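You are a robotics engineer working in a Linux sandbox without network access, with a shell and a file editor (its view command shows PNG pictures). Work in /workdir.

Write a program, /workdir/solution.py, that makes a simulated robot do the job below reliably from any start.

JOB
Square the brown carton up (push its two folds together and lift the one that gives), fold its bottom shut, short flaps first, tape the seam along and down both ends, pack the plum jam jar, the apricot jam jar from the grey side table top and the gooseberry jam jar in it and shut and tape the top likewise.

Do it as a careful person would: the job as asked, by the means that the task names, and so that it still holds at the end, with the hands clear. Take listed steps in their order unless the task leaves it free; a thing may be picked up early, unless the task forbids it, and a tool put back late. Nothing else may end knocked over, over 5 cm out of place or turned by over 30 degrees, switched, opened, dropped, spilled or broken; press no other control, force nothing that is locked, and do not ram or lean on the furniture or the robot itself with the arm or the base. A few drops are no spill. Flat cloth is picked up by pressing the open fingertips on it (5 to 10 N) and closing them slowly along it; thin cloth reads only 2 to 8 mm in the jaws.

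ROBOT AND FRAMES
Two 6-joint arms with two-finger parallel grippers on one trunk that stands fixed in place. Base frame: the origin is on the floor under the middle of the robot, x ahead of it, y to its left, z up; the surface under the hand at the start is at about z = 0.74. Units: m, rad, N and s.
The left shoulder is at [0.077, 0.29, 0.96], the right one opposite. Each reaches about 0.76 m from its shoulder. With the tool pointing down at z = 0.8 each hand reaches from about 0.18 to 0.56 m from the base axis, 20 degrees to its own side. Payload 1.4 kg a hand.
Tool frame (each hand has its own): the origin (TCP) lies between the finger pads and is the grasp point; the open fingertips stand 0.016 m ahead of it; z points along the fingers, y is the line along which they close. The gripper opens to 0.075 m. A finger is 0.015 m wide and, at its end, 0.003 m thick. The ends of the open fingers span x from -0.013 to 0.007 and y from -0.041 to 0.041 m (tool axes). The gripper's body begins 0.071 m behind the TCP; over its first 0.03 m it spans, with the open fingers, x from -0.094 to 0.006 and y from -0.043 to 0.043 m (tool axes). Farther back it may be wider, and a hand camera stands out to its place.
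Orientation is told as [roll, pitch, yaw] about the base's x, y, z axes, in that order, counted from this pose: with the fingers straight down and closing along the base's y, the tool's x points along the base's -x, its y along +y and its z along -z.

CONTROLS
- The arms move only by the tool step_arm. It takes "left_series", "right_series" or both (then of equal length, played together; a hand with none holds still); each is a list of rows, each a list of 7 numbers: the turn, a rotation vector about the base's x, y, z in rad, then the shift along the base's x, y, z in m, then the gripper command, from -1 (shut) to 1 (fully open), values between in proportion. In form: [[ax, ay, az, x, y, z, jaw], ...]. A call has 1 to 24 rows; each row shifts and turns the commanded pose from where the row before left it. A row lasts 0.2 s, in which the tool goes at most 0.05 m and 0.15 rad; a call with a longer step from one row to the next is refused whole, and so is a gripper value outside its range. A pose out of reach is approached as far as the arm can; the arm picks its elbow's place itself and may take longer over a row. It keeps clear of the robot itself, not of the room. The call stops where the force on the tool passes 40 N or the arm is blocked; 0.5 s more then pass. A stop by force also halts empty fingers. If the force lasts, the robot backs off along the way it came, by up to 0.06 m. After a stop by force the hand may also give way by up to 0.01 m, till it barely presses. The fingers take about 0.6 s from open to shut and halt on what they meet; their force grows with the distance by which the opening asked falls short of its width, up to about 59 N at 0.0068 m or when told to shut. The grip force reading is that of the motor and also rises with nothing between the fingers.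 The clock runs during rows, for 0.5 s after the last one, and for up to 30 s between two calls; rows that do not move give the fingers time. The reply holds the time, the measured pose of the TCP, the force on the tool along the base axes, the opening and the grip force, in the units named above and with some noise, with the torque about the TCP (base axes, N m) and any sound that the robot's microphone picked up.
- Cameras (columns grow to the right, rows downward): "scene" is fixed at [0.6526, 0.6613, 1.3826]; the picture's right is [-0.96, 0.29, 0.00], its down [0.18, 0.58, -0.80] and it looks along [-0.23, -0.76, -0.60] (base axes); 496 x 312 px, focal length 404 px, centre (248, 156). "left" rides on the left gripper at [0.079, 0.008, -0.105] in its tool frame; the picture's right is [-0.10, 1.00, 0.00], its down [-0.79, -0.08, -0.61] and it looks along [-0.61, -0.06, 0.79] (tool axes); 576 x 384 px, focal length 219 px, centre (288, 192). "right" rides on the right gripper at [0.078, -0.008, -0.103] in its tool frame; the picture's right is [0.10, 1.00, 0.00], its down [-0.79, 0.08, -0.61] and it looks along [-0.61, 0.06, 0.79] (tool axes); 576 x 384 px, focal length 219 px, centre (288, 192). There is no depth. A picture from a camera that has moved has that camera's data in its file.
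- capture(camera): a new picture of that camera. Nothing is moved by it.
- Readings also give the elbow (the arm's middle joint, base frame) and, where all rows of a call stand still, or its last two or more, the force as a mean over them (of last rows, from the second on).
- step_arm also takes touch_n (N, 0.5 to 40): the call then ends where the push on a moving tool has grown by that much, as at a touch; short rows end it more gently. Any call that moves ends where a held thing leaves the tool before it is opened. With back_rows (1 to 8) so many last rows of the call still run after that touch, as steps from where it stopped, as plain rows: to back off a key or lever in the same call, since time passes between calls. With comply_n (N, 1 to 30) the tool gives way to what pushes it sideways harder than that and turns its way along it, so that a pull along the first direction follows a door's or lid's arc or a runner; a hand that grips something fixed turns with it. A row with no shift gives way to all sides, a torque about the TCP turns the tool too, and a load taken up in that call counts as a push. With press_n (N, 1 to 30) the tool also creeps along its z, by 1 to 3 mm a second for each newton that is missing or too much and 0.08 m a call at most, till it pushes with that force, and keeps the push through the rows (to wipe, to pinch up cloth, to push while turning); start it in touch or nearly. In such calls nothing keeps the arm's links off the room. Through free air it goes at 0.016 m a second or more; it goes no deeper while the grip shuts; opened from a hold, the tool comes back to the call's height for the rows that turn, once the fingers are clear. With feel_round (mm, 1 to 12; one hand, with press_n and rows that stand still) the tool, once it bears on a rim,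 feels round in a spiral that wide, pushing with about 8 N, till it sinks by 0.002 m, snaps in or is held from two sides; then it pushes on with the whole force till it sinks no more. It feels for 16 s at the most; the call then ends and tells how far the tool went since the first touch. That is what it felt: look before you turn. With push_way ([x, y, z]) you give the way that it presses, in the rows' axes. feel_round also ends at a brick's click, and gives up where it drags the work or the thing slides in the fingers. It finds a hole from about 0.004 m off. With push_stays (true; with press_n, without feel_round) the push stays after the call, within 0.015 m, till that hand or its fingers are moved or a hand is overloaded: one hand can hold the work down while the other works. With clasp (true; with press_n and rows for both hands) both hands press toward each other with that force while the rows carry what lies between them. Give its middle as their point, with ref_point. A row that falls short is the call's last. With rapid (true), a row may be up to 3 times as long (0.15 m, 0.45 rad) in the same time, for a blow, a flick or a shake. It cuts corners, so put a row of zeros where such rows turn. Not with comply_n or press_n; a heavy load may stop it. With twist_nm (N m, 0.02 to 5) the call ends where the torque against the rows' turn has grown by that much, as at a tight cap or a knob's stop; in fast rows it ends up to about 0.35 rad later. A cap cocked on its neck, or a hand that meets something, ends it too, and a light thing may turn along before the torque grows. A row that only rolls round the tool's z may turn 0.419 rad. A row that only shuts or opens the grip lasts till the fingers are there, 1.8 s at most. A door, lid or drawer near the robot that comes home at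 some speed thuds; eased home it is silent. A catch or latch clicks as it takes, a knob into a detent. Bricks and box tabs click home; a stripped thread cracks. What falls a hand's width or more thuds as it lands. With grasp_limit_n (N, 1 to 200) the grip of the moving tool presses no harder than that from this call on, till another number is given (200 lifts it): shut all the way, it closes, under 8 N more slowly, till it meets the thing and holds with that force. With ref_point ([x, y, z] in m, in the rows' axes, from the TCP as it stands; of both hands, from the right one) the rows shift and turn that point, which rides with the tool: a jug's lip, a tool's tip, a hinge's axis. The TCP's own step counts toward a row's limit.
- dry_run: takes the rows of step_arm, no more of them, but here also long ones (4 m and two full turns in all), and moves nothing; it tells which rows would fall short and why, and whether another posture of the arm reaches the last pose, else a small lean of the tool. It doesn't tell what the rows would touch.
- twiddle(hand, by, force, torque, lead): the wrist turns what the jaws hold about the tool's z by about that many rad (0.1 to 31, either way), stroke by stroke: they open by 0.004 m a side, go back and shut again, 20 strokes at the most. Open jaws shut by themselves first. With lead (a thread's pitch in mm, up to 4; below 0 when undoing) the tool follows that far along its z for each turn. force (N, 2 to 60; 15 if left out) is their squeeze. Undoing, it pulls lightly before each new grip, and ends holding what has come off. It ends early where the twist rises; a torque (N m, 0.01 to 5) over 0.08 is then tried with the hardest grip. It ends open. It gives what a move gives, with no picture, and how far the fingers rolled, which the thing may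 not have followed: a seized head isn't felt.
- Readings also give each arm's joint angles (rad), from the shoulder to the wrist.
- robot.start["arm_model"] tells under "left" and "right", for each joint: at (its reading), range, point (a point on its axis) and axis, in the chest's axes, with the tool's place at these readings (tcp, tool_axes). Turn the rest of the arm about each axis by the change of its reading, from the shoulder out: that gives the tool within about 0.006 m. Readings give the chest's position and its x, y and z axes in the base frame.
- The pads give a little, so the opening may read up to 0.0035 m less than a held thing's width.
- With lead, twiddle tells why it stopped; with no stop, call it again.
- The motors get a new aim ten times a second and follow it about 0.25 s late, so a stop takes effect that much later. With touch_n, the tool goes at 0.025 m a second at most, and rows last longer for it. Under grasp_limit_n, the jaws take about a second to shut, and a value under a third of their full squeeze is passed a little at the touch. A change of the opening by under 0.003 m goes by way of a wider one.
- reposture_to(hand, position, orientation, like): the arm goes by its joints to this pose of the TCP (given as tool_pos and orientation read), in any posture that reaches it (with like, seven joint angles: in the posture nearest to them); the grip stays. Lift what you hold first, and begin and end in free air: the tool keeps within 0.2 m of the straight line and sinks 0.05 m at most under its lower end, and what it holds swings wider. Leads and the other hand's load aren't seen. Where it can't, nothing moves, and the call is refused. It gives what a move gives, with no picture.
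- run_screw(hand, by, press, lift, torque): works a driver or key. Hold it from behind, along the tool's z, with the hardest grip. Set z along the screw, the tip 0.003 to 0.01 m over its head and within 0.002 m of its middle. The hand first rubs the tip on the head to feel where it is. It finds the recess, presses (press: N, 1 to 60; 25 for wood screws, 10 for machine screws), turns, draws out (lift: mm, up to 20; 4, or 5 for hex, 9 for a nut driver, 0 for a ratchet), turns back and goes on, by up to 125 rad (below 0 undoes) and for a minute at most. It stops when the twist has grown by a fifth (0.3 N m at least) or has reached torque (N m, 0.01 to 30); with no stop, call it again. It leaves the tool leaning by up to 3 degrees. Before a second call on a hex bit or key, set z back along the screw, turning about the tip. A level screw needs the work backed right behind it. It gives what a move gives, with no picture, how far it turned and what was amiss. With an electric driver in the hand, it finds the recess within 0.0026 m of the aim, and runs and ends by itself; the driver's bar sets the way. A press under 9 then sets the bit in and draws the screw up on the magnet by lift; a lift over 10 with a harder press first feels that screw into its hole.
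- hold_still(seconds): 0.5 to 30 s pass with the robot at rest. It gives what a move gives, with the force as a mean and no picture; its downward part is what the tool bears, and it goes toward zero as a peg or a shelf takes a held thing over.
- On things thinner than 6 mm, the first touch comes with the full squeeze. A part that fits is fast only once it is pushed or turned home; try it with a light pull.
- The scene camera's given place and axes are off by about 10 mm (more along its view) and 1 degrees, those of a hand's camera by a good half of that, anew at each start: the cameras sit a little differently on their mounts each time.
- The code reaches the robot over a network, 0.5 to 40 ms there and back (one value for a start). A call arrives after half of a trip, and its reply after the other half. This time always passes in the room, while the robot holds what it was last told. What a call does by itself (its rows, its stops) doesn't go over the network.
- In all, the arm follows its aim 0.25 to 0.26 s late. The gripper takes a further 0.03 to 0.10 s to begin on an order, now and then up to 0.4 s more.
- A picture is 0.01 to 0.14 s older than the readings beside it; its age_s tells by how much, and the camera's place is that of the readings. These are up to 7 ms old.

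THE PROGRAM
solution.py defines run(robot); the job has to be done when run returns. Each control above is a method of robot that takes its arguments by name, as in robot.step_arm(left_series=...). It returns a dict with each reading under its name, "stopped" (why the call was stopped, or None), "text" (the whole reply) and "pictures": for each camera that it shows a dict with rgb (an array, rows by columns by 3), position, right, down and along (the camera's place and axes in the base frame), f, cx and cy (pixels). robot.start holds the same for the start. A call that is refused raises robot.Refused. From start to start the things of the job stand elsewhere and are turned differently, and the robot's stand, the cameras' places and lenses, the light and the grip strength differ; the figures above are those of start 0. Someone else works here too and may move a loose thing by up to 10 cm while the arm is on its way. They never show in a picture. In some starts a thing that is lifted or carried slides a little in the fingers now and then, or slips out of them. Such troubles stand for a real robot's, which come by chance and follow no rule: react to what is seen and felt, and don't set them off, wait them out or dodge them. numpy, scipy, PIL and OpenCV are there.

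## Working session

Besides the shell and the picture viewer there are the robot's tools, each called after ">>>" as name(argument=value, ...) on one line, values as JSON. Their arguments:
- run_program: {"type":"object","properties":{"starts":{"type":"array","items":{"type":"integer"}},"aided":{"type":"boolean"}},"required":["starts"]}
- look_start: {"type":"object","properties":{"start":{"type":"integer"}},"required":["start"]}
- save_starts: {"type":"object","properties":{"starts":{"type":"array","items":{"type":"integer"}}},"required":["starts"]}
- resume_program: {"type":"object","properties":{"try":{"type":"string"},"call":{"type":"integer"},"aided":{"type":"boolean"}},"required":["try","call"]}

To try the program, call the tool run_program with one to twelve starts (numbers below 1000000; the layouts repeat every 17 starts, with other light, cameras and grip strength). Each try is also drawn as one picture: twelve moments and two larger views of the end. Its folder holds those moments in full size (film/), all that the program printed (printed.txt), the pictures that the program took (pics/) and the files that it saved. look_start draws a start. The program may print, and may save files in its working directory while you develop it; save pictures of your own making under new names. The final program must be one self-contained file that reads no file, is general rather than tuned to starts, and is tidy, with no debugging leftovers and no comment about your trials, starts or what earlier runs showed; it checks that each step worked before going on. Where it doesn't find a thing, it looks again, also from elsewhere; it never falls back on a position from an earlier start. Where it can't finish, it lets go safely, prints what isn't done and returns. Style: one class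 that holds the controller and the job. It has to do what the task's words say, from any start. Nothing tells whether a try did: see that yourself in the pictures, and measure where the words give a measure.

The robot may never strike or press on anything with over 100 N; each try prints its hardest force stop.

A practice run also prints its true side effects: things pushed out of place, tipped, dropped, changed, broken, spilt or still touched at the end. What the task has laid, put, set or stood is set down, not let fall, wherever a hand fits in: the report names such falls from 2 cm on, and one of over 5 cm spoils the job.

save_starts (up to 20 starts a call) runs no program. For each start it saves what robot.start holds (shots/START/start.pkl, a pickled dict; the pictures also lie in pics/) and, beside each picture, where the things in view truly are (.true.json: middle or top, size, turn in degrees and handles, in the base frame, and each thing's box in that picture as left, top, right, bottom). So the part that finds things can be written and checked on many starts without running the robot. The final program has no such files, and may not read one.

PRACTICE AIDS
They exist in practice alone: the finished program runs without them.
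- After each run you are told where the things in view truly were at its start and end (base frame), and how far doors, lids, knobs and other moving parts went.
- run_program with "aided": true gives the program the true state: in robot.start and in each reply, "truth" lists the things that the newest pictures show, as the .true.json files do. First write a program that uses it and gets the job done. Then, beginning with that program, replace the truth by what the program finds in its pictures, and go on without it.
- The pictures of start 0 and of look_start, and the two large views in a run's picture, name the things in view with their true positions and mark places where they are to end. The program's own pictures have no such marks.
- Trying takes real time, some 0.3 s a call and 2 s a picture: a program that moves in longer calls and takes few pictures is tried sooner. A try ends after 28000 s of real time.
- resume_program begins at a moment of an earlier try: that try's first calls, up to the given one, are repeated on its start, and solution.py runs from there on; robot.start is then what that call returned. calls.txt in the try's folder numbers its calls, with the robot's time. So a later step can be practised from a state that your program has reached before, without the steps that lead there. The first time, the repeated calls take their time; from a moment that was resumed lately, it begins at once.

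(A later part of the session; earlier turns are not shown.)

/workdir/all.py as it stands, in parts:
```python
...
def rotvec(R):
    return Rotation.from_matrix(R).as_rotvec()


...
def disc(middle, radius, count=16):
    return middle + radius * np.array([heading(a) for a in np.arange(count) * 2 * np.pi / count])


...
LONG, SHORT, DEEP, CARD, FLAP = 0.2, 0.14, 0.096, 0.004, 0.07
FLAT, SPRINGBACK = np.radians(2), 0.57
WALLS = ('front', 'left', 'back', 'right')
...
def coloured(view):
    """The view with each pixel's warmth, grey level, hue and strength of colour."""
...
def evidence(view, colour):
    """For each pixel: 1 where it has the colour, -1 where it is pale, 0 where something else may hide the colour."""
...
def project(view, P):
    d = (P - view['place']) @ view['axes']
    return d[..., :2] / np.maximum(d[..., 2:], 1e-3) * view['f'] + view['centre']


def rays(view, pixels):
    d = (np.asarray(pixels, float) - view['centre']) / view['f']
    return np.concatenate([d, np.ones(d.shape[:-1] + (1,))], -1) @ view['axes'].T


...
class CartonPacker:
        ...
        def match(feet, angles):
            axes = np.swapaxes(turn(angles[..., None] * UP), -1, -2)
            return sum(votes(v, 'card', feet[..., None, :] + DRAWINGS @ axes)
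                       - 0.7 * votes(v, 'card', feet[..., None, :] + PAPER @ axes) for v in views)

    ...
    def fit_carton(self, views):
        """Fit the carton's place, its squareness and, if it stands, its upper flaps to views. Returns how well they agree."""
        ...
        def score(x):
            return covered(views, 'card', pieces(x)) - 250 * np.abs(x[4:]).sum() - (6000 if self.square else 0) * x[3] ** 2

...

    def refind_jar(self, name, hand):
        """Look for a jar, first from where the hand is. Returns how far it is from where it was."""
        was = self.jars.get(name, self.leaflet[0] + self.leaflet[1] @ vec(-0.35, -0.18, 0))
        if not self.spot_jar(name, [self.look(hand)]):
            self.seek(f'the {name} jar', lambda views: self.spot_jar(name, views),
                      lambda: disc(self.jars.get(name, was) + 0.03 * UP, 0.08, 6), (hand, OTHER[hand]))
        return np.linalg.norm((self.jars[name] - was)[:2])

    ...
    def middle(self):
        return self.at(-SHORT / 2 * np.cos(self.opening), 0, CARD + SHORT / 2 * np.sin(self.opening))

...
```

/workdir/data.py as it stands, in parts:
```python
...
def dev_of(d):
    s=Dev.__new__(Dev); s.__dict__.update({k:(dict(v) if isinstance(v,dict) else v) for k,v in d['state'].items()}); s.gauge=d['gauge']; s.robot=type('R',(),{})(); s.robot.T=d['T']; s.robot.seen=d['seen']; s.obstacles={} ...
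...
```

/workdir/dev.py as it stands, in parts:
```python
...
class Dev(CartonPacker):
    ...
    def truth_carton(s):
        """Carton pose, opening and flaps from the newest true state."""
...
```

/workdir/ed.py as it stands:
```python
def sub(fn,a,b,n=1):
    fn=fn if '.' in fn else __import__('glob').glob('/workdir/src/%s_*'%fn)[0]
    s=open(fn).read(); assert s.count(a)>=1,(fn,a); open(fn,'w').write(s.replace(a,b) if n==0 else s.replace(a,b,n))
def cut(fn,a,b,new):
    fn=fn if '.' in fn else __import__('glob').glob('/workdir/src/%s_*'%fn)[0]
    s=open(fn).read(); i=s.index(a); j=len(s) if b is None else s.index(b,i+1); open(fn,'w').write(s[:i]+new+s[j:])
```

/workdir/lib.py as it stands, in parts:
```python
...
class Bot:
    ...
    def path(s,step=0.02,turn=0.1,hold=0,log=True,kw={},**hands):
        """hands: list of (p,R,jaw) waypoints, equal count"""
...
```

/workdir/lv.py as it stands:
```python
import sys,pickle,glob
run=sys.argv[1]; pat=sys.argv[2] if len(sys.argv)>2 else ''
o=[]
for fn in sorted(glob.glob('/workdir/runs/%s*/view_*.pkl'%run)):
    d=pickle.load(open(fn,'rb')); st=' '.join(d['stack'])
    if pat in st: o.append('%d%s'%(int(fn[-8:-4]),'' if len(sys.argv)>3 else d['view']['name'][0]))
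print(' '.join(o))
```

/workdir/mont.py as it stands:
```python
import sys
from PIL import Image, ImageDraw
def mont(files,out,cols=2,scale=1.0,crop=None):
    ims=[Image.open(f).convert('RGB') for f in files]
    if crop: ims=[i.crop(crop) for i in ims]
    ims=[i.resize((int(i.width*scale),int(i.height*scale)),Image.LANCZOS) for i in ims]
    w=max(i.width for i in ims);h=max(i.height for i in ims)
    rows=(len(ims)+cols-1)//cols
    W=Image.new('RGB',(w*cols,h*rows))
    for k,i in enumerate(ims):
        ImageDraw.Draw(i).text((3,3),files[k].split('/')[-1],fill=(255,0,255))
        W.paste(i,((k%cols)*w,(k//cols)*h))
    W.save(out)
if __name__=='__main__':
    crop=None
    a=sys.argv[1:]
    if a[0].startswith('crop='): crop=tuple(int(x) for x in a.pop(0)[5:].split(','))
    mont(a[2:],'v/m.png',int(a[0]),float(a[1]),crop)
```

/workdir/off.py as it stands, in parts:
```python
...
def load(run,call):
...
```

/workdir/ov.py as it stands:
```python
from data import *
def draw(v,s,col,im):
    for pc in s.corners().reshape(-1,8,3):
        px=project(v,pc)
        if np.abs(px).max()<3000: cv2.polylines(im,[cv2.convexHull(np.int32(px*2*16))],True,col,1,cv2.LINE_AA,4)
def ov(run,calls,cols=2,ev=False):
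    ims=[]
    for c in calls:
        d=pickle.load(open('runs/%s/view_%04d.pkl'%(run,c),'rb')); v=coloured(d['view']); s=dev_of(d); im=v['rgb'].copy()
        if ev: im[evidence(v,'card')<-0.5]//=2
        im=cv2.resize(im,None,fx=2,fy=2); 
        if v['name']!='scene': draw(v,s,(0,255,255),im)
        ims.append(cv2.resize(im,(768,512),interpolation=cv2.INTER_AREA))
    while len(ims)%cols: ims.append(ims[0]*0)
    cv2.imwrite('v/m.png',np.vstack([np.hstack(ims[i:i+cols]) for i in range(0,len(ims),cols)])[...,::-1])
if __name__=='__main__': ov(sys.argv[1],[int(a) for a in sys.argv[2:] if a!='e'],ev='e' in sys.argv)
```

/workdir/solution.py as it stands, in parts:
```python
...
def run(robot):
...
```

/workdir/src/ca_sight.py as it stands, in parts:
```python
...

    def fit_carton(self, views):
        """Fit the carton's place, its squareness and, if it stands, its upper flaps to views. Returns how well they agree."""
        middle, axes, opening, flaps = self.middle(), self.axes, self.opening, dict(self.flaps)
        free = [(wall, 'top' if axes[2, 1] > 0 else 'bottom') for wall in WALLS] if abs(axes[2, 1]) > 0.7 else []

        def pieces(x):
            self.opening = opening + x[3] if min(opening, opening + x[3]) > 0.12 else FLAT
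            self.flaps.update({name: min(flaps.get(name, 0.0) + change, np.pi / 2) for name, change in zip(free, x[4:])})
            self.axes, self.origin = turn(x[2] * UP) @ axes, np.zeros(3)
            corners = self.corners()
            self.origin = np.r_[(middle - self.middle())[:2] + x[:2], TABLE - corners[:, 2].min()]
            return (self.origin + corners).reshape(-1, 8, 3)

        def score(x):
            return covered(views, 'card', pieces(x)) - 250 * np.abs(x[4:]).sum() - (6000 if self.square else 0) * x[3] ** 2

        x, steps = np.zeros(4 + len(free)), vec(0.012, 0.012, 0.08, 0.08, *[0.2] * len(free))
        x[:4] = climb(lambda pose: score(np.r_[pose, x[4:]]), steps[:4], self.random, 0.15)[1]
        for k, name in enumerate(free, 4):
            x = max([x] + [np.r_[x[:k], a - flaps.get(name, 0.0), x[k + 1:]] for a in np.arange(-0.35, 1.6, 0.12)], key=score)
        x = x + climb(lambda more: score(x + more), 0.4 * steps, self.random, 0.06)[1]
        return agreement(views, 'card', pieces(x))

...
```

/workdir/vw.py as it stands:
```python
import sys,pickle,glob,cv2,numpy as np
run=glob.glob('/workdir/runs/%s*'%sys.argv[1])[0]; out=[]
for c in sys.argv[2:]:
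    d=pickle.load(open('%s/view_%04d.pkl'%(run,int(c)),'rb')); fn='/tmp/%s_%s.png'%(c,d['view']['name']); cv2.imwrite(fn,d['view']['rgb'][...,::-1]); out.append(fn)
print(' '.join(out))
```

View /workdir/v/m.png

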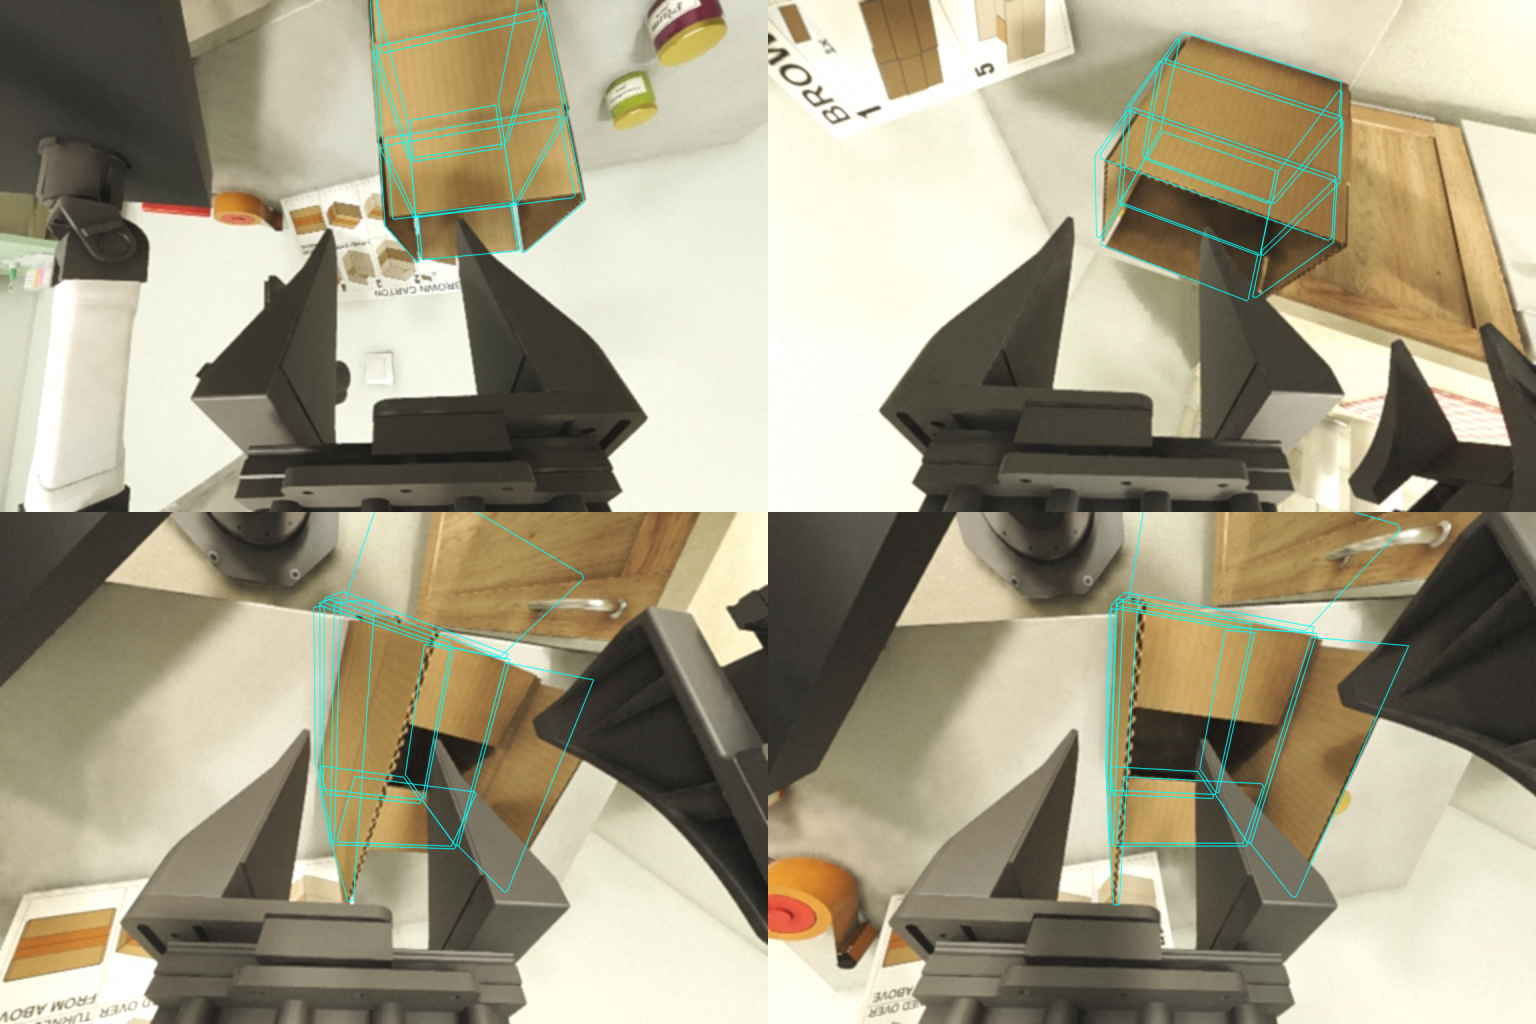

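```bash
cd /workdir; grep -H "^counter" runs/074_start*/log.txt | cut -c10-; cat > t32.py <<'E'
import os; os.environ['OMP_NUM_THREADS']=os.environ['OPENBLAS_NUM_THREADS']='1'
from data import *
from multiprocessing import Pool
cv2.setNumThreads(1)
def cases(run):
    ck=pickle.load(open(sorted(glob.glob('runs/%s/ck_*.pkl'%run),key=lambda x:int(x.split('ck_')[1].split('_')[0]))[0],'rb'))[0]
    G=[]
    for fn in sorted(glob.glob('runs/%s/view_*.pkl'%run)):
        d=pickle.load(open(fn,'rb')); d['call']=int(fn[-8:-4])
        if 'refind_carton' in d['stack'] or 'check_tape' in d['stack']:
            if d['view']['name']=='scene': continue
            if G and d['call']-G[-1][-1]['call']<8: G[-1].append(d)
            else: G.append([d])
    out=[]
    for g in G:
        g=g[:2]
        if len(g)<2: continue
        t=dev_of(g[-1]); t.robot.seen=sorted(set(sum([d['seen'] for d in g],[])))
        if sum(n.endswith(('flap','wall')) for n in t.robot.seen)<3: continue
        t.truth_carton()
        if t.opening>0.3 and t.middle()[2]>0.75: out.append((g,t,ck['edge']))
    return out
def start(g,edge):
    s=dev_of(g[-1]); s.edge=edge; s.robot.n=0; return s
def w(run):
    out=[]; last=None
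    for g,t,edge in cases(run):
        s=start(g,edge)
        if s.square and last is not None: s.flaps={k:(v if abs(v-t.flaps.get(k,0))<0.3 else t.flaps.get(k,0)) for k,v in s.flaps.items()}; s.opening=np.radians(87.3)
        last=1; views=[coloured(d['view']) for d in g]
        if hasattr(s,'unmasked'): views=[s.unmasked(v) for v in views]
        t0=time.time(); sure=s.fit_carton(views); e=(s.middle()-t.middle())*1000
        up='top' if s.axes[2,1]>0 else 'bottom'
        fl=[np.degrees(s.flaps.get((w,up),0)-t.flaps.get((w,up),0)) for w in WALLS]
        out.append((run[9:],g[-1]['call'],sure,np.hypot(*e[:2]),e,rotvec(s.axes@t.axes.T)[2]*57.3,np.degrees(s.opening-t.opening),fl,time.time()-t0))
    return out
if __name__=='__main__':
    with Pool(2) as Q: R=sum(Q.map(w,[os.path.basename(r) for r in sorted(glob.glob('runs/%s_start*'%(sys.argv[1])))]),[])
    for r in R:
        if r[3]>5 or abs(r[5])>1.7 or abs(r[6])>3 or np.abs(r[7]).max()>12 or r[2]<0.93: P(r[0],r[1],'%.3f'%r[2],f(r[4]),'yaw %.1f open %.1f'%r[5:7],f(np.array(r[7])))
    A=np.array([(r[3],abs(r[5]),abs(r[6]),np.abs(r[7]).max(),r[8]) for r in R]); P(len(R),'median',np.median(A,0),'90%',np.percentile(A,90,axis=0))
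E
time python3 t32.py 074
```

```text
start0/log.txt:counter (0.20,0.20,0.20) 0.20 0.064
start1/log.txt:counter (0.19,0.20,0.20) 0.20 0.034
start10/log.txt:counter (0.15,0.20,0.20) 0.20 0.088
start11/log.txt:counter (0.16,0.20,0.20) 0.20 0.012
start12/log.txt:counter (0.11,0.19,0.20) 0.19 0.022
start13/log.txt:counter (0.16,0.20,0.20) 0.20 0.062
start16/log.txt:counter (0.14,0.20,0.20) 0.20 0.082
start2/log.txt:counter (0.19,0.19,0.20) 0.19 0.036000000000000004
start3/log.txt:counter (0.13,0.20,0.20) 0.20 0.074
start4/log.txt:counter (0.20,0.20,0.20) 0.20 0.08600000000000001
start5/log.txt:counter (0.16,0.20,0.19) 0.16 0.08600000000000001
start6/log.txt:counter (0.19,0.20,0.20) 0.19 0.11800000000000001
0 211 0.914 (-29,17,-1) yaw -9.5 open -14.1 (5,-7,-7,0)
0 300 0.962 (0,0,-1) yaw -0.2 open 1.3 (2,-51,1,-5)
0 322 0.955 (-3,-1,-1) yaw 0.2 open -2.2 (-2,-80,-2,-13)
0 342 0.961 (-3,-3,-1) yaw 1.8 open -2.9 (2,-87,-3,-52)
0 372 0.954 (-3,-4,-1) yaw 0.7 open 2.5 (7,-2,-4,0)
0 394 0.955 (-9,-2,-1) yaw -2.0 open -2.2 (9,2,-7,-17)
0 415 0.947 (-4,-1,-1) yaw -0.1 open 1.2 (3,-139,-4,-3)
0 462 0.960 (-1,-1,-1) yaw 0.8 open 0.7 (3,-95,0,-12)
0 484 0.955 (-5,-2,-1) yaw -1.6 open -0.4 (5,-118,-8,-55)
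0 505 0.953 (-9,-1,-1) yaw 1.0 open -0.2 (5,-125,-14,-3)
11 277 0.957 (1,0,-1) yaw 0.8 open 1.1 (0,19,1,3)
11 298 0.961 (-2,2,-1) yaw -1.1 open 2.3 (-2,-15,5,-57)
11 319 0.950 (-1,-2,-1) yaw -0.5 open 3.2 (-2,-9,6,-93)
11 363 0.957 (-2,-4,-1) yaw -4.0 open 3.3 (-49,-4,0,-3)
12 333 0.965 (1,2,-1) yaw -1.8 open 1.4 (0,-10,2,5)
12 393 0.967 (2,2,-1) yaw 1.0 open 0.7 (0,-2,-1,-24)
13 273 0.953 (-9,-8,-1) yaw 8.0 open -6.2 (-5,3,4,-68)
13 295 0.965 (-1,2,-1) yaw -0.5 open 1.0 (-2,-14,3,-56)
13 315 0.958 (-1,2,-1) yaw -0.4 open 0.1 (-3,-3,1,-117)
3 219 0.938 (5,1,-1) yaw 0.3 open -1.3 (-1,0,-6,0)
3 274 0.963 (1,0,-1) yaw -0.3 open 2.0 (0,-14,-2,-46)
3 340 0.955 (5,2,-1) yaw -1.1 open -1.9 (0,-4,-5,-115)
4 247 0.958 (1,1,-1) yaw 0.3 open -1.7 (-1,-14,2,-4)
4 285 0.963 (1,3,-1) yaw 0.1 open 0.8 (1,-8,1,-51)
4 331 0.921 (0,5,-1) yaw -1.2 open 0.1 (-1,-15,2,-93)
4 349 0.963 (1,1,-1) yaw 0.1 open 0.3 (-1,-3,2,-107)
5 265 0.962 (3,0,-1) yaw 0.1 open -3.2 (1,-20,0,1)
5 303 0.958 (1,2,-1) yaw 2.1 open -1.4 (0,-45,-3,-7)
5 339 0.959 (-2,3,-1) yaw -0.4 open -5.3 (2,-4,-1,-9)
5 367 0.965 (3,1,-1) yaw 0.7 open -0.8 (1,-25,0,-5)
5 390 0.936 (1,5,-1) yaw -2.2 open 0.3 (1,-86,1,-12)
5 411 0.878 (-64,36,-1) yaw -24.5 open -7.4 (23,-120,-13,-115)
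5 483 0.920 (-8,0,-1) yaw 3.8 open -5.4 (1,-135,-4,-3)
5 502 0.943 (-9,-2,-1) yaw 4.8 open -1.4 (2,-146,-8,-6)
6 297 0.970 (-3,1,-1) yaw -1.0 open 2.0 (0,-6,2,-64)
6 319 0.971 (-5,1,-1) yaw 0.1 open 0.5 (1,-3,2,-119)
6 368 0.971 (-6,0,-1) yaw -0.1 open -0.3 (-1,-5,3,-5)
6 407 0.974 (-5,1,-1) yaw 0.4 open 0.2 (-2,-4,0,-125)
6 449 0.961 (1,2,-1) yaw -2.4 open 0.6 (-1,-5,-1,-23)
79 median [2.8779 0.4657 1.0091 7.1008 0.4433] 90% [  5.7726   2.1481   2.9758 117.4744   0.5786]
real	0m25.063s
user	0m42.812s
sys	0m0.659s
```

```bash
cd /workdir; python3 - <<'E'
from ed import *
sub('ca',"    def fit_carton(self, views):",'''    def unmasked(self, view):
        """The view without the word of the pixels that may show the counter, whose wood has the card's colour."""
        corner, axes = self.edge
        image, place = evidence(view, 'card'), (view['place'] - corner) @ axes
        way = rays(view, np.dstack(np.meshgrid(*map(np.arange, image.shape[::-1])))) @ axes
        hit = place + way * (-place[0] / np.minimum(way[..., :1], -1e-6))
        image[(hit[..., 1] < 0.02) & (np.abs(hit[..., 2] + 0.3) < 0.47) & (way[..., 0] < 0) & (image > 0)] = 0
        return view

    def fit_carton(self, views):''')
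E
python3 t32.py 074; sed -i 's/ & (image > 0)\] = 0/] = 0/' src/ca_sight.py; python3 t32.py 074 | tail -1
```

```text
0 322 0.950 (-1,-1,-1) yaw 0.3 open -0.6 (2,1,0,-12)
0 342 0.958 (0,-4,-1) yaw -0.4 open -4.0 (0,0,-2,-52)
0 394 0.948 (-4,-5,-1) yaw -2.6 open -0.8 (9,3,-7,-17)
0 484 0.953 (-3,-2,-1) yaw -0.7 open -0.2 (4,-4,-4,-57)
0 505 0.947 (-6,-2,-1) yaw 0.1 open 0.3 (5,-6,-11,-3)
10 250 0.953 (4,2,-1) yaw 0.4 open -0.7 (2,2,8,14)
11 277 0.955 (1,1,-1) yaw 0.9 open 1.1 (1,18,1,8)
11 298 0.954 (0,0,-1) yaw -0.9 open 2.3 (-2,-13,3,6)
11 363 0.956 (-1,-2,-1) yaw -3.1 open 2.6 (-1,-4,-1,-3)
12 393 0.960 (4,0,-1) yaw 2.0 open 2.0 (-1,-2,-1,-3)
13 244 0.944 (3,1,-1) yaw 1.1 open -0.4 (0,-1,7,18)
13 295 0.960 (0,3,-1) yaw -1.0 open 1.9 (-1,-14,0,-1)
3 197 0.908 (3,1,0) yaw -0.8 open 1.0 (0,0,0,0)
3 219 0.938 (5,1,-1) yaw 0.3 open -1.3 (-1,0,-6,0)
3 274 0.955 (1,2,-1) yaw -0.6 open 2.1 (0,-14,1,1)
3 340 0.946 (7,1,-1) yaw -0.6 open 0.2 (0,-4,0,-5)
4 285 0.947 (3,1,-1) yaw 0.1 open -1.1 (1,-27,1,4)
4 433 0.949 (3,4,-1) yaw 0.1 open -0.5 (0,-4,0,-2)
5 265 0.964 (5,-1,-1) yaw 0.6 open -3.4 (0,-4,1,2)
5 390 0.948 (2,3,-1) yaw -0.1 open 2.1 (-1,1,0,-12)
5 433 0.950 (3,-1,-1) yaw -0.2 open 3.4 (-2,-4,0,-8)
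6 449 0.939 (3,0,-1) yaw -1.7 open 2.8 (0,-4,0,-2)
79 median [3.0343 0.5196 0.9252 4.9631 0.4439] 90% [ 4.6814  1.2491  2.4829 13.6754  0.5136]
79 median [2.7377 0.5196 0.8432 4.7695 0.4531] 90% [ 5.0893  1.491   2.3328 13.4716  0.5341]
```

```bash
cd /workdir; python3 - <<'E'
from ed import *
sub('ca',"- 250 * np.abs(x[4:]).sum() - (6000 if self.square else 0) * x[3] ** 2","- KF * np.abs(x[4:]).sum() - self.square * KO * np.log1p(((self.opening - SQUARE) / 0.03) ** 2)")
sub('b',"FLAT, SPRINGBACK = np.radians(2), 0.57","FLAT, SQUARE, SPRINGBACK = np.radians(2), np.radians(87.5), 0.57\nKF,KO=float(__import__('os').environ.get('KF',250)),float(__import__('os').environ.get('KO',500))")
E
for a in "250 300" "250 1000" "800 1000"; do set -- $a; KF=$1 KO=$2 python3 t32.py 074 | tail -1; done; KF=800 KO=1000 python3 t32.py 074
```

```text
79 median [2.9829 0.444  0.5415 4.5668 0.4529] 90% [ 5.2172  1.1875  1.5373 13.44    0.5513]
79 median [2.821  0.5256 0.3673 4.7338 0.4524] 90% [ 5.2945  1.1008  1.7598 13.4895  0.5501]
79 median [2.8239 0.5763 0.3708 4.3935 0.4372] 90% [ 5.0852  1.3673  1.7091 12.22    0.5368]
0 322 0.952 (0,1,-1) yaw -1.8 open 0.3 (2,1,0,-12)
0 394 0.950 (-3,-4,-1) yaw -2.6 open 0.4 (9,3,-5,-17)
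0 462 0.945 (-5,-4,-1) yaw 2.1 open 0.1 (5,-11,-2,-12)
0 505 0.949 (-7,-1,-1) yaw 1.0 open 0.3 (4,-5,-10,-3)
10 214 0.958 (5,1,-1) yaw -0.2 open -1.9 (-1,0,0,0)
10 250 0.949 (5,1,-1) yaw -0.1 open 1.3 (-1,2,1,11)
11 277 0.948 (2,1,-1) yaw 0.7 open -1.5 (1,15,0,9)
11 298 0.953 (1,0,-1) yaw -1.2 open 0.4 (-2,-14,3,6)
12 280 0.947 (1,1,-1) yaw -1.8 open -1.8 (0,-5,-2,0)
12 310 0.957 (5,3,-1) yaw 0.7 open -0.6 (2,5,-1,5)
12 352 0.964 (0,3,-1) yaw -1.7 open 0.3 (-1,3,2,-4)
13 244 0.947 (3,1,-1) yaw 0.9 open 0.6 (2,0,1,15)
13 295 0.959 (1,2,-1) yaw -1.4 open 0.4 (-2,-14,2,4)
3 197 0.910 (2,1,0) yaw -0.4 open 0.9 (0,0,0,0)
3 219 0.941 (5,1,-1) yaw 0.5 open -1.7 (0,0,-2,-1)
3 274 0.950 (1,0,-1) yaw 0.1 open 0.5 (1,-14,1,3)
3 340 0.947 (8,1,-1) yaw -0.6 open 0.4 (0,-5,-2,-3)
4 247 0.949 (2,3,-1) yaw 0.2 open -0.1 (1,-17,1,-1)
5 390 0.947 (2,3,-1) yaw -0.2 open 0.5 (-1,1,0,-12)
5 433 0.942 (5,-1,-1) yaw 0.9 open 0.4 (-1,-4,-1,-6)
5 463 0.941 (5,3,-1) yaw 0.7 open 0.3 (1,-6,5,-6)
6 319 0.971 (-5,0,-1) yaw 0.4 open 0.2 (0,-3,1,-3)
79 median [2.8239 0.5763 0.3708 4.3935 0.4357] 90% [ 5.0852  1.3673  1.7091 12.22    0.551 ]
```

```bash
cd /workdir; cat > t33.py <<'E'
from t32 import *
from ov import draw
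ims=[]
for run,call in [a.split(':') for a in sys.argv[2:]]:
    g,t,edge=[c for c in cases('%s_start%s'%(sys.argv[1],run)) if c[0][-1]['call']==int(call)][0]
    s=start(g,edge); s.flaps=dict(t.flaps); views=[s.unmasked(coloured(d['view'])) for d in g]; s.fit_carton(views)
    for v in views:
        im=v['rgb'].copy(); e=evidence(v,'card'); im[e>0.5]=im[e>0.5]*(1,0.85,1); im[e<-0.5]=im[e<-0.5]*(0.8,0.8,1); im=cv2.resize(im,None,fx=2,fy=2); draw(v,t,(0,255,0),im); draw(v,s,(255,0,0),im)
        c=np.clip(project(v,t.middle())*2-(256,256),0,(640,256)).astype(int); ims.append(im[c[1]:c[1]+512,c[0]:c[0]+512])
cv2.imwrite('v/m.png',np.vstack([np.hstack(ims[0::2]),np.hstack(ims[1::2])])[...,::-1])
E
KF=800 KO=1000 python3 t33.py 074 0:394 3:340 10:214
```

```text
(no output)
```

View /workdir/v/m.png

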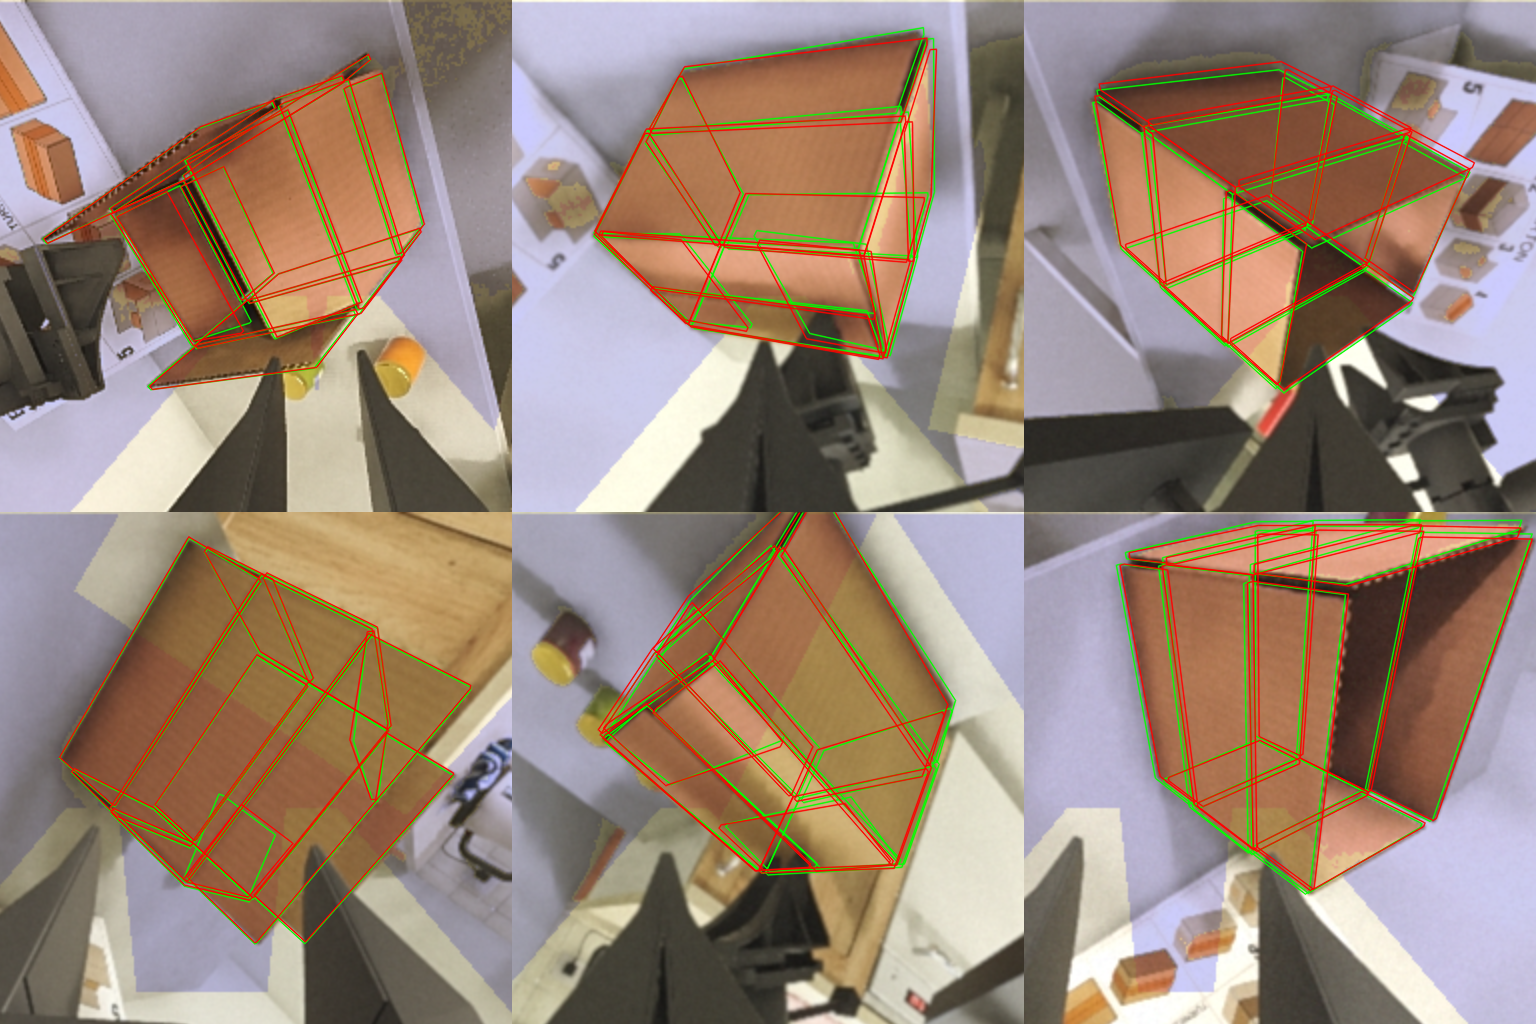

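```bash
cd /workdir; python3 - <<'E'
import pickle,cv2,numpy as np
ims=[]
for c in (240,270,220,254):
    v=pickle.load(open('runs/074_start10/view_%04d.pkl'%c,'rb'))['view']; im=v['rgb']
    if v['name']=='scene': im=im[40:240,100:400]
    ims.append(cv2.resize(im,(768,512),interpolation=cv2.INTER_CUBIC))
cv2.imwrite('v/m.png',np.vstack([np.hstack(ims[:2]),np.hstack(ims[2:])])[...,::-1])
E
```

```text
(no output)
```

View /workdir/v/m.png

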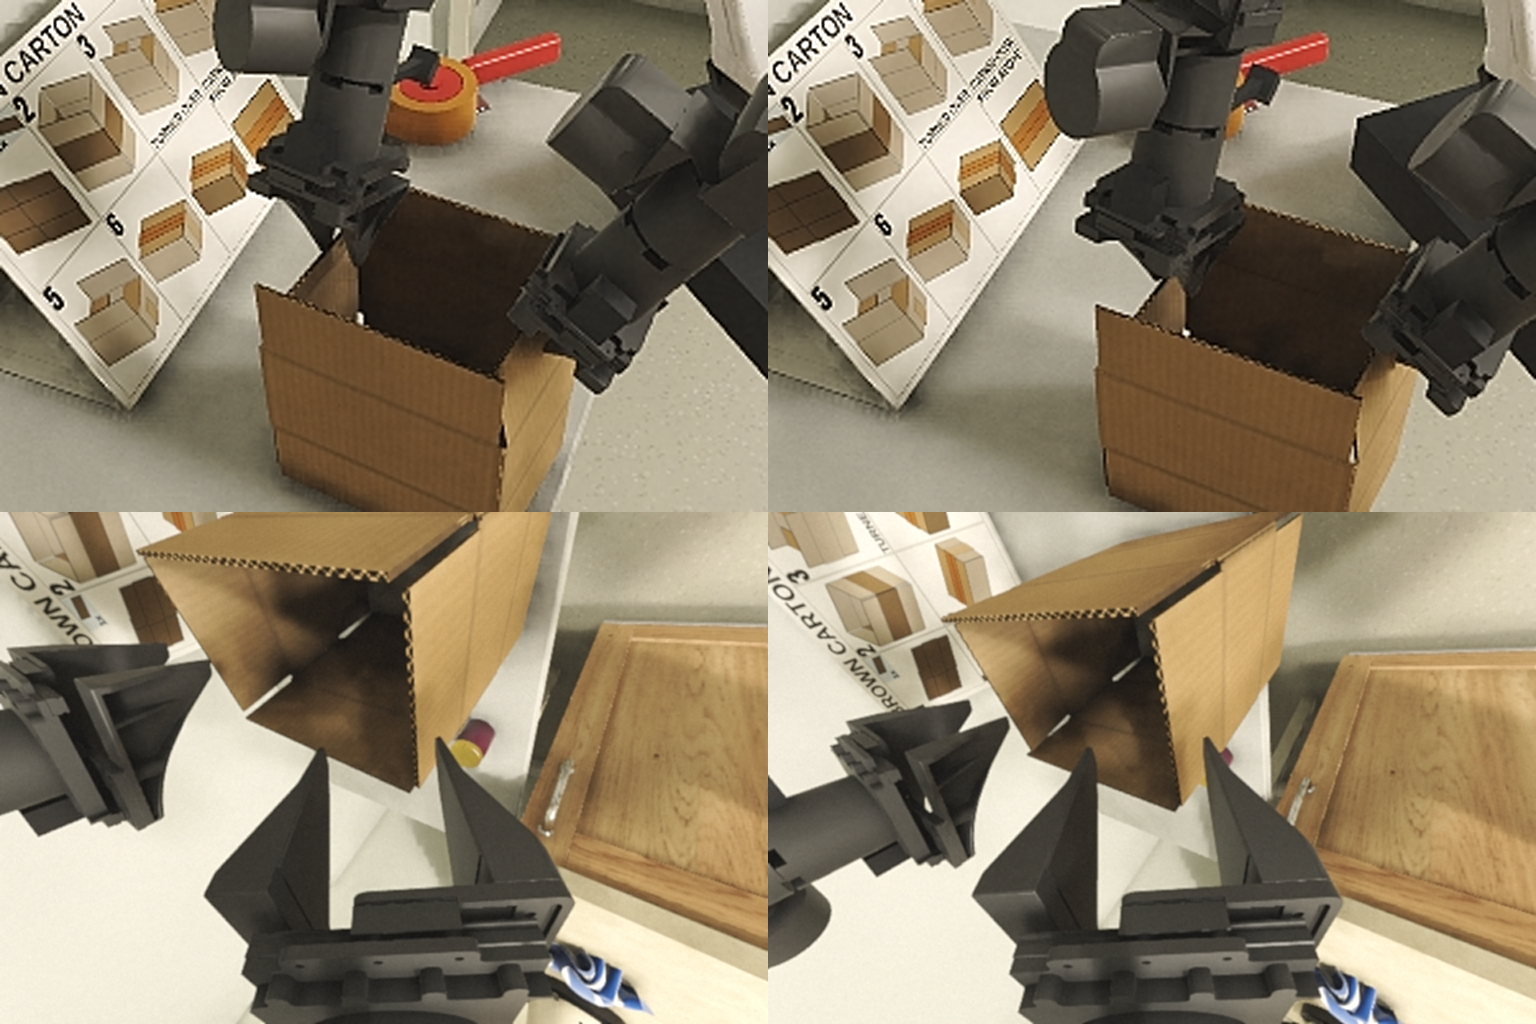

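```bash
cd /workdir; echo S13; sed -n '/CK overfolded/,/!337/p' runs/074_start13/log.txt | cut -c1-150 | tail -22; grep -A12 "^!337" runs/074_start13/log.txt | cut -c1-150 ; echo S1; sed -n '/CK gun/,$p' runs/074_start1/log.txt | grep -v "^\[[0-9]*\] |\|^Trying\|F (" | cut -c1-160 | head -50
```

```text
S13
CK overfolded call 319 t 585 cpu 45
stroke left ('front', 'bottom') (0.0,0.8,-1.0)
stroke right ('back', 'bottom') (0.5,0.2,1.0)
     confirm the carton right 41336 0.14
    1 l 0>4(-0.3,0.5,0.2) r 0>-3(-6.0,13.1,-4.5)
    2 l 6>9(0.1,0.5,1.9) r 6>3(-5.4,10.6,-4.0)
    3 l 12>12(0.3,0.3,3.0) r 12>8(-5.0,10.2,-4.3)
    4 l 18>15(0.4,0.2,4.1) r 18>12(-4.4,8.4,-3.4)
    4 l 18>16(0.8,-0.5,4.5) r 18>13(-4.4,8.4,-3.8)
    4 l 18>16(0.7,-0.8,4.9) r 18>13(-4.3,8.4,-3.8)
    4 l 18>17(0.7,-1.3,5.2) r 18>13(-4.3,8.5,-3.8)
    4 l 18>17(0.3,-1.1,5.0) r 18>13(-4.3,8.2,-3.7)
Trying again: a flap does not give.
!337 a flap does not give @strokes<fold_long<shut_and_tape
!337 a flap does not give @strokes<fold_long<shut_and_tape
     bb:10 fb:10 lb:93 lw:87 rb:94 | F (0,-1,1) 132.0 90 
   [342] heard: thud
     fit 0.291
     class (1,-1,0) 1.49 0.010 0
     class (-1,1,0) 1.52 0.008 0
     class (0,0,-1) 1.57 0.014 0
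     class (0,0,1) 1.51 0.052 0
     class (-1,-1,0) 1.60 0.018 0
     class (1,1,0) 1.46 0.042 0
[348]      carton False moved (0,0,0) y (0.00,0.00,-1.00) open 87.9 fb:6 lb:90 bb:6 rb:-29
     fit 0.310
     class (1,-1,0) 1.36 0.098 0
--
!337 a flap does not give @strokes<fold_long<shut_and_tape
 
!361 the carton is not to be seen @seek<refind_carton
 cpu 98
S1
CK gun call 92 t 174 cpu 27
move gooseberry right (0.9, 0.04, 0) (0.626,-0.248,0.742) (0.622,0.051,0.740) L (-0.36,-0.27,0.00)
[96]      jar gooseberry True (0.85,0.42) err(0,-1,3) tilt 0 
[108]      jar gooseberry True (1.00,0.42) err(9,4,4) tilt 0 
move plum right (0.9, 0.04, 0) (0.663,-0.149,0.742) (0.692,-0.056,0.740) L (-0.33,-0.15,0.00)
[112]      jar plum False (1.00,0.42) err(0,-1,2) tilt 0 
[118]      jar plum False (1.42,0.42) err(0,-1,2) tilt 0 
[121]      jar plum False (1.27,0.42) err(0,-1,2) tilt 0 
[124]      jar plum False (1.54,0.42) err(0,-1,2) tilt 0 
[125]      jar plum True (1.00,0.37) err(17,19,0) tilt 0 
[128]      jar plum True (1.72,0.32) err(4,0,-4) tilt 0 
[139]      jar plum True (1.00,0.42) err(5,3,6) tilt 0 
move apricot left (0.9, 0.04, 0) (0.589,-0.072,0.747) (0.551,0.086,0.740) L (-0.33,-0.35,0.00)
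[144]      jar apricot False (0.98,0.42) err(1,2,7) tilt 0 
[150]      jar apricot False (1.49,0.42) err(1,2,7) tilt 0 
[153]      jar apricot False (2.00,0.42) err(1,2,7) tilt 0 
[157]      jar apricot True (2.00,0.42) err(4,0,1) tilt 0 
   [158] left hand out of reach, approached as far as the arm can: row 18 (row 18: the arm would meet the other arm; short by 0.013 m and 0.052 rad)
      gaps left {'gooseberry': 39, 'arm': -12} (0.45,1.07,1.06,-0.30,1.39,-0.53)
      gaps right {'arm': -12} (0.77,0.49,1.24,0.87,1.97,-1.92)
!158 a move was cut short: out of reach @travel<take_jar<move_jar
[165]      jar apricot True (1.00,0.42) err(1,-4,-5) tilt 0 
move apricot left (0.9, 0.04, 0) (0.588,-0.078,0.735) (0.551,0.086,0.740) L (-0.33,-0.35,0.00)
[170]      jar apricot False (0.50,0.42) err(1,-4,-5) tilt 0 
[176]      jar apricot False (1.80,0.42) err(1,-4,-5) tilt 0 
[179]      jar apricot False (1.88,0.42) err(1,-4,-5) tilt 0 
[182]      jar apricot True (2.00,0.42) err(4,-1,0) tilt 0 
   [183] left hand out of reach, approached as far as the arm can: row 11 (row 11: the arm would meet the other arm; short by 0.023 m and 0.087 rad)
      gaps left {'arm': -16} (0.44,0.80,1.27,0.08,1.44,-0.20)
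      gaps right {'arm': -16} (0.64,0.67,0.87,1.14,1.86,-1.63)
!183 a move was cut short: out of reach @travel<take_jar<move_jar
[190]      jar apricot False (1.00,0.42) err(4,-1,0) tilt 0 
[196]      jar apricot False (1.75,0.42) err(4,-1,0) tilt 0 
[199]      jar apricot False (1.75,0.42) err(4,-1,0) tilt 0 
[202]      jar apricot False (1.88,0.42) err(4,-1,0) tilt 0 
[203]      jar apricot True (1.00,0.42) err(15,12,0) tilt 0 
[206]      jar apricot False (1.88,0.42) err(15,12,0) tilt 0 
[210]      jar apricot True (2.00,0.42) err(5,1,0) tilt 0 
move apricot left (0.9, 0.04, 0) (0.592,-0.073,0.740) (0.551,0.086,0.740) L (-0.33,-0.35,0.00)
[215]      jar apricot False (0.72,0.42) err(5,1,0) tilt 0 
[221]      jar apricot False (1.74,0.42) err(5,1,0) tilt 0 
[224]      jar apricot False (1.75,0.42) err(5,1,0) tilt 0 
[227]      jar apricot False (1.38,0.42) err(5,1,0) tilt 0 
[228]      jar apricot True (1.00,0.42) err(15,15,1) tilt 0 
[231]      jar apricot False (1.38,0.42) err(15,15,1) tilt 0 
[234]      jar apricot True (1.88,0.42) err(4,1,-1) tilt 0 
   [235] left hand out of reach, approached as far as the arm can: row 7 (row 7: the arm would meet the other arm; short by 0.023 m and 0.017 rad)
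      gaps left {'arm': -5} (0.55,0.88,1.19,0.21,1.54,0.00)
      gaps right {'arm': -5} (0.56,0.29,1.61,0.62,1.70,-1.90)
!235 a move was cut short: out of reach @travel<take_jar<move_jar
```

```bash
cd /workdir; grep -h "out of reach, " runs/074_start{1,13}/log.txt | cut -c1-200 | tail -12; grep -A2 "out of reach, " runs/074_start13/log.txt | cut -c1-200| head -5;  grep -h "jar .* False" runs/074_start*/log.txt | wc -l;  grep -h "jar .* True" runs/074_start*/log.txt | wc -l; python3 mont.py 2 1.3 $(python3 vw.py 074_start13 338 323) $(python3 vw.py 074_start1/ 112 144)
```

```text
   [158] left hand out of reach, approached as far as the arm can: row 18 (row 18: the arm would meet the other arm; short by 0.013 m and 0.052 rad)
   [183] left hand out of reach, approached as far as the arm can: row 11 (row 11: the arm would meet the other arm; short by 0.023 m and 0.087 rad)
   [235] left hand out of reach, approached as far as the arm can: row 7 (row 7: the arm would meet the other arm; short by 0.023 m and 0.017 rad)
   [420] left hand out of reach, approached as far as the arm can: row 15 (row 15: the arm would meet the other arm; short by 0.012 m and 0.087 rad)
   [422] right hand out of reach, approached as far as the arm can: row 1 (row 1: the arm would meet the other arm; short by 0.02 m and 0.087 rad)
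   [424] right hand out of reach, approached as far as the arm can: row 1 (row 1: the arm would meet the other arm; short by 0.021 m and 0.087 rad)
   [426] right hand out of reach, approached as far as the arm can: row 1 (row 1: the arm would meet the other arm; short by 0.021 m and 0.087 rad)
   [428] right hand out of reach, approached as far as the arm can: row 1 (row 1: the arm would meet the other arm; short by 0.021 m and 0.087 rad)
   [430] right hand out of reach, approached as far as the arm can: row 1 (row 1: the arm would meet the other arm; short by 0.022 m and 0.087 rad)
   [432] right hand out of reach, approached as far as the arm can: row 1 (row 1: the arm would meet the other arm; short by 0.021 m and 0.087 rad)
   [434] right hand out of reach, approached as far as the arm can: row 1 (row 1: the arm would meet the other arm; short by 0.022 m and 0.087 rad)
   [384] right hand out of reach, approached as far as the arm can: row 2 (row 2: the arm would meet the other arm; short by 0.014 m and 0.087 rad)
   [384] right hand out of reach, approached as far as the arm can: row 2 (row 2: the arm would meet the other arm; short by 0.014 m and 0.087 rad)
      gaps left {'trunk': 36, 'arm': -2} (1.22,0.15,1.45,0.96,1.83,0.08)
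      gaps right {'arm': -2} (0.65,0.52,1.07,1.17,1.68,0.75)
74
106Traceback (most recent call last):
  File "/workdir/vw.py", line 4, in <module>
    d=pickle.load(open('%s/view_%04d.pkl'%(run,int(c)),'rb')); fn='/tmp/%s_%s.png'%(c,d['view']['name']); cv2.imwrite(fn,d['view']['rgb'][...,::-1]); out.append(fn)
                  ~~~~^^^^^^^^^^^^^^^^^^^^^^^^^^^^^^^^^^^^^^
NotADirectoryError: [Errno 20] Not a directory: '/workdir/runs/074_start1/view_0354.pkl/view_0112.pkl'
```

View /workdir/v/m.png

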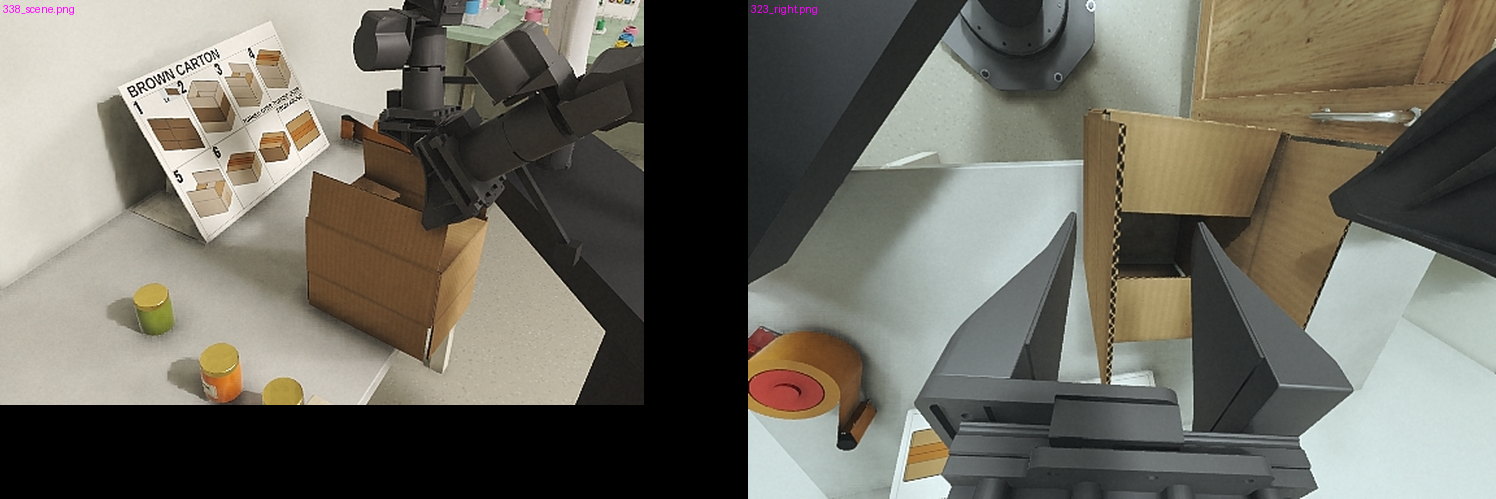

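```bash
cd /workdir; sed -i "s#run=glob.glob('/workdir/runs/%s\*'%sys.argv\[1\])\[0\]#run='/workdir/runs/'+sys.argv[1]#" vw.py; sed -i "s#runs/%s\*/view#runs/%s/view#" lv.py; ls runs/074_start13 | grep -v "view_\|ck_"; sed -n '322,332p' runs/074_start13/calls.txt | cut -c1-200; cat > t34.py <<'E'
import os; os.environ['OMP_NUM_THREADS']=os.environ['OPENBLAS_NUM_THREADS']='1'
from data import *
def cases(run):
    ck=pickle.load(open(sorted(glob.glob('runs/%s/ck_*.pkl'%run),key=lambda x:int(x.split('ck_')[1].split('_')[0]))[0],'rb'))[0]
    out=[]
    for l in open('runs/%s/log.txt'%run):
        m=re.match(r'\[(\d+)\]\s+jar (\w+) (\w+)',l)
        if m and os.path.exists('runs/%s/view_%04d.pkl'%(run,int(m[1]))):
            d=pickle.load(open('runs/%s/view_%04d.pkl'%(run,int(m[1])),'rb')); d['call']=int(m[1]); d['edge']=ck['edge']
            if d['stack'][-1]=='refind_jar' and m[2]+' jam jar' in d['seen']: out.append((d,m[2],m[3]))
    return out
if __name__=='__main__':
  ims=[]
  for run in sorted(glob.glob('runs/074_start*')):
    for d,name,ok in cases(run[5:]):
        if ok=='False' and len(ims)<24 and not (run.endswith('t1') and d['call']>150):
            v=coloured(d['view']); s=dev_of(d); c=s.cal(d['T'][name+' jam jar']['centre']); px=project(v,c+0.02*UP); e=evidence(v,'lid'); im=v['rgb'].copy(); ev=im.copy(); ev[e>0.5]=(0,255,0); ev[e<-0.5]=(0,0,255)
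            shape=np.vstack([disc(c-0.031*UP+z*UP,LID_RADIUS,24) for z in (JAR_HEIGHT-0.012,JAR_HEIGHT)]); cv2.polylines(ev,[cv2.convexHull(np.int32(project(v,shape)))],True,(255,0,0),1)
            x,y=np.clip(px-50,0,(476,284)).astype(int); t=cv2.resize(np.hstack([im[y:y+100,x:x+100],ev[y:y+100,x:x+100]]),None,fx=1.9,fy=1.9); cv2.putText(t,'%s %d'%(run[14:],d['call']),(3,14),0,0.5,(255,0,255),1); ims.append(t)
  P(len(ims))
  while len(ims)%4: ims.append(ims[0]*0)
  cv2.imwrite('v/m.png',np.vstack([np.hstack(ims[i:i+4]) for i in range(0,len(ims),4)])[...,::-1])
E
python3 t34.py
```

```text
calls.txt
film
film.png
log.txt
pics
printed.txt
solution.py
322 594.5 s step_arm
323 594.5 s capture
324 596.4 s step_arm
325 597.1 s step_arm
326 597.8 s step_arm
327 598.6 s step_arm
328 599.3 s step_arm
329 600.6 s step_arm
330 601.6 s step_arm
331 602.5 s step_arm
332 603.5 s step_arm
7
```

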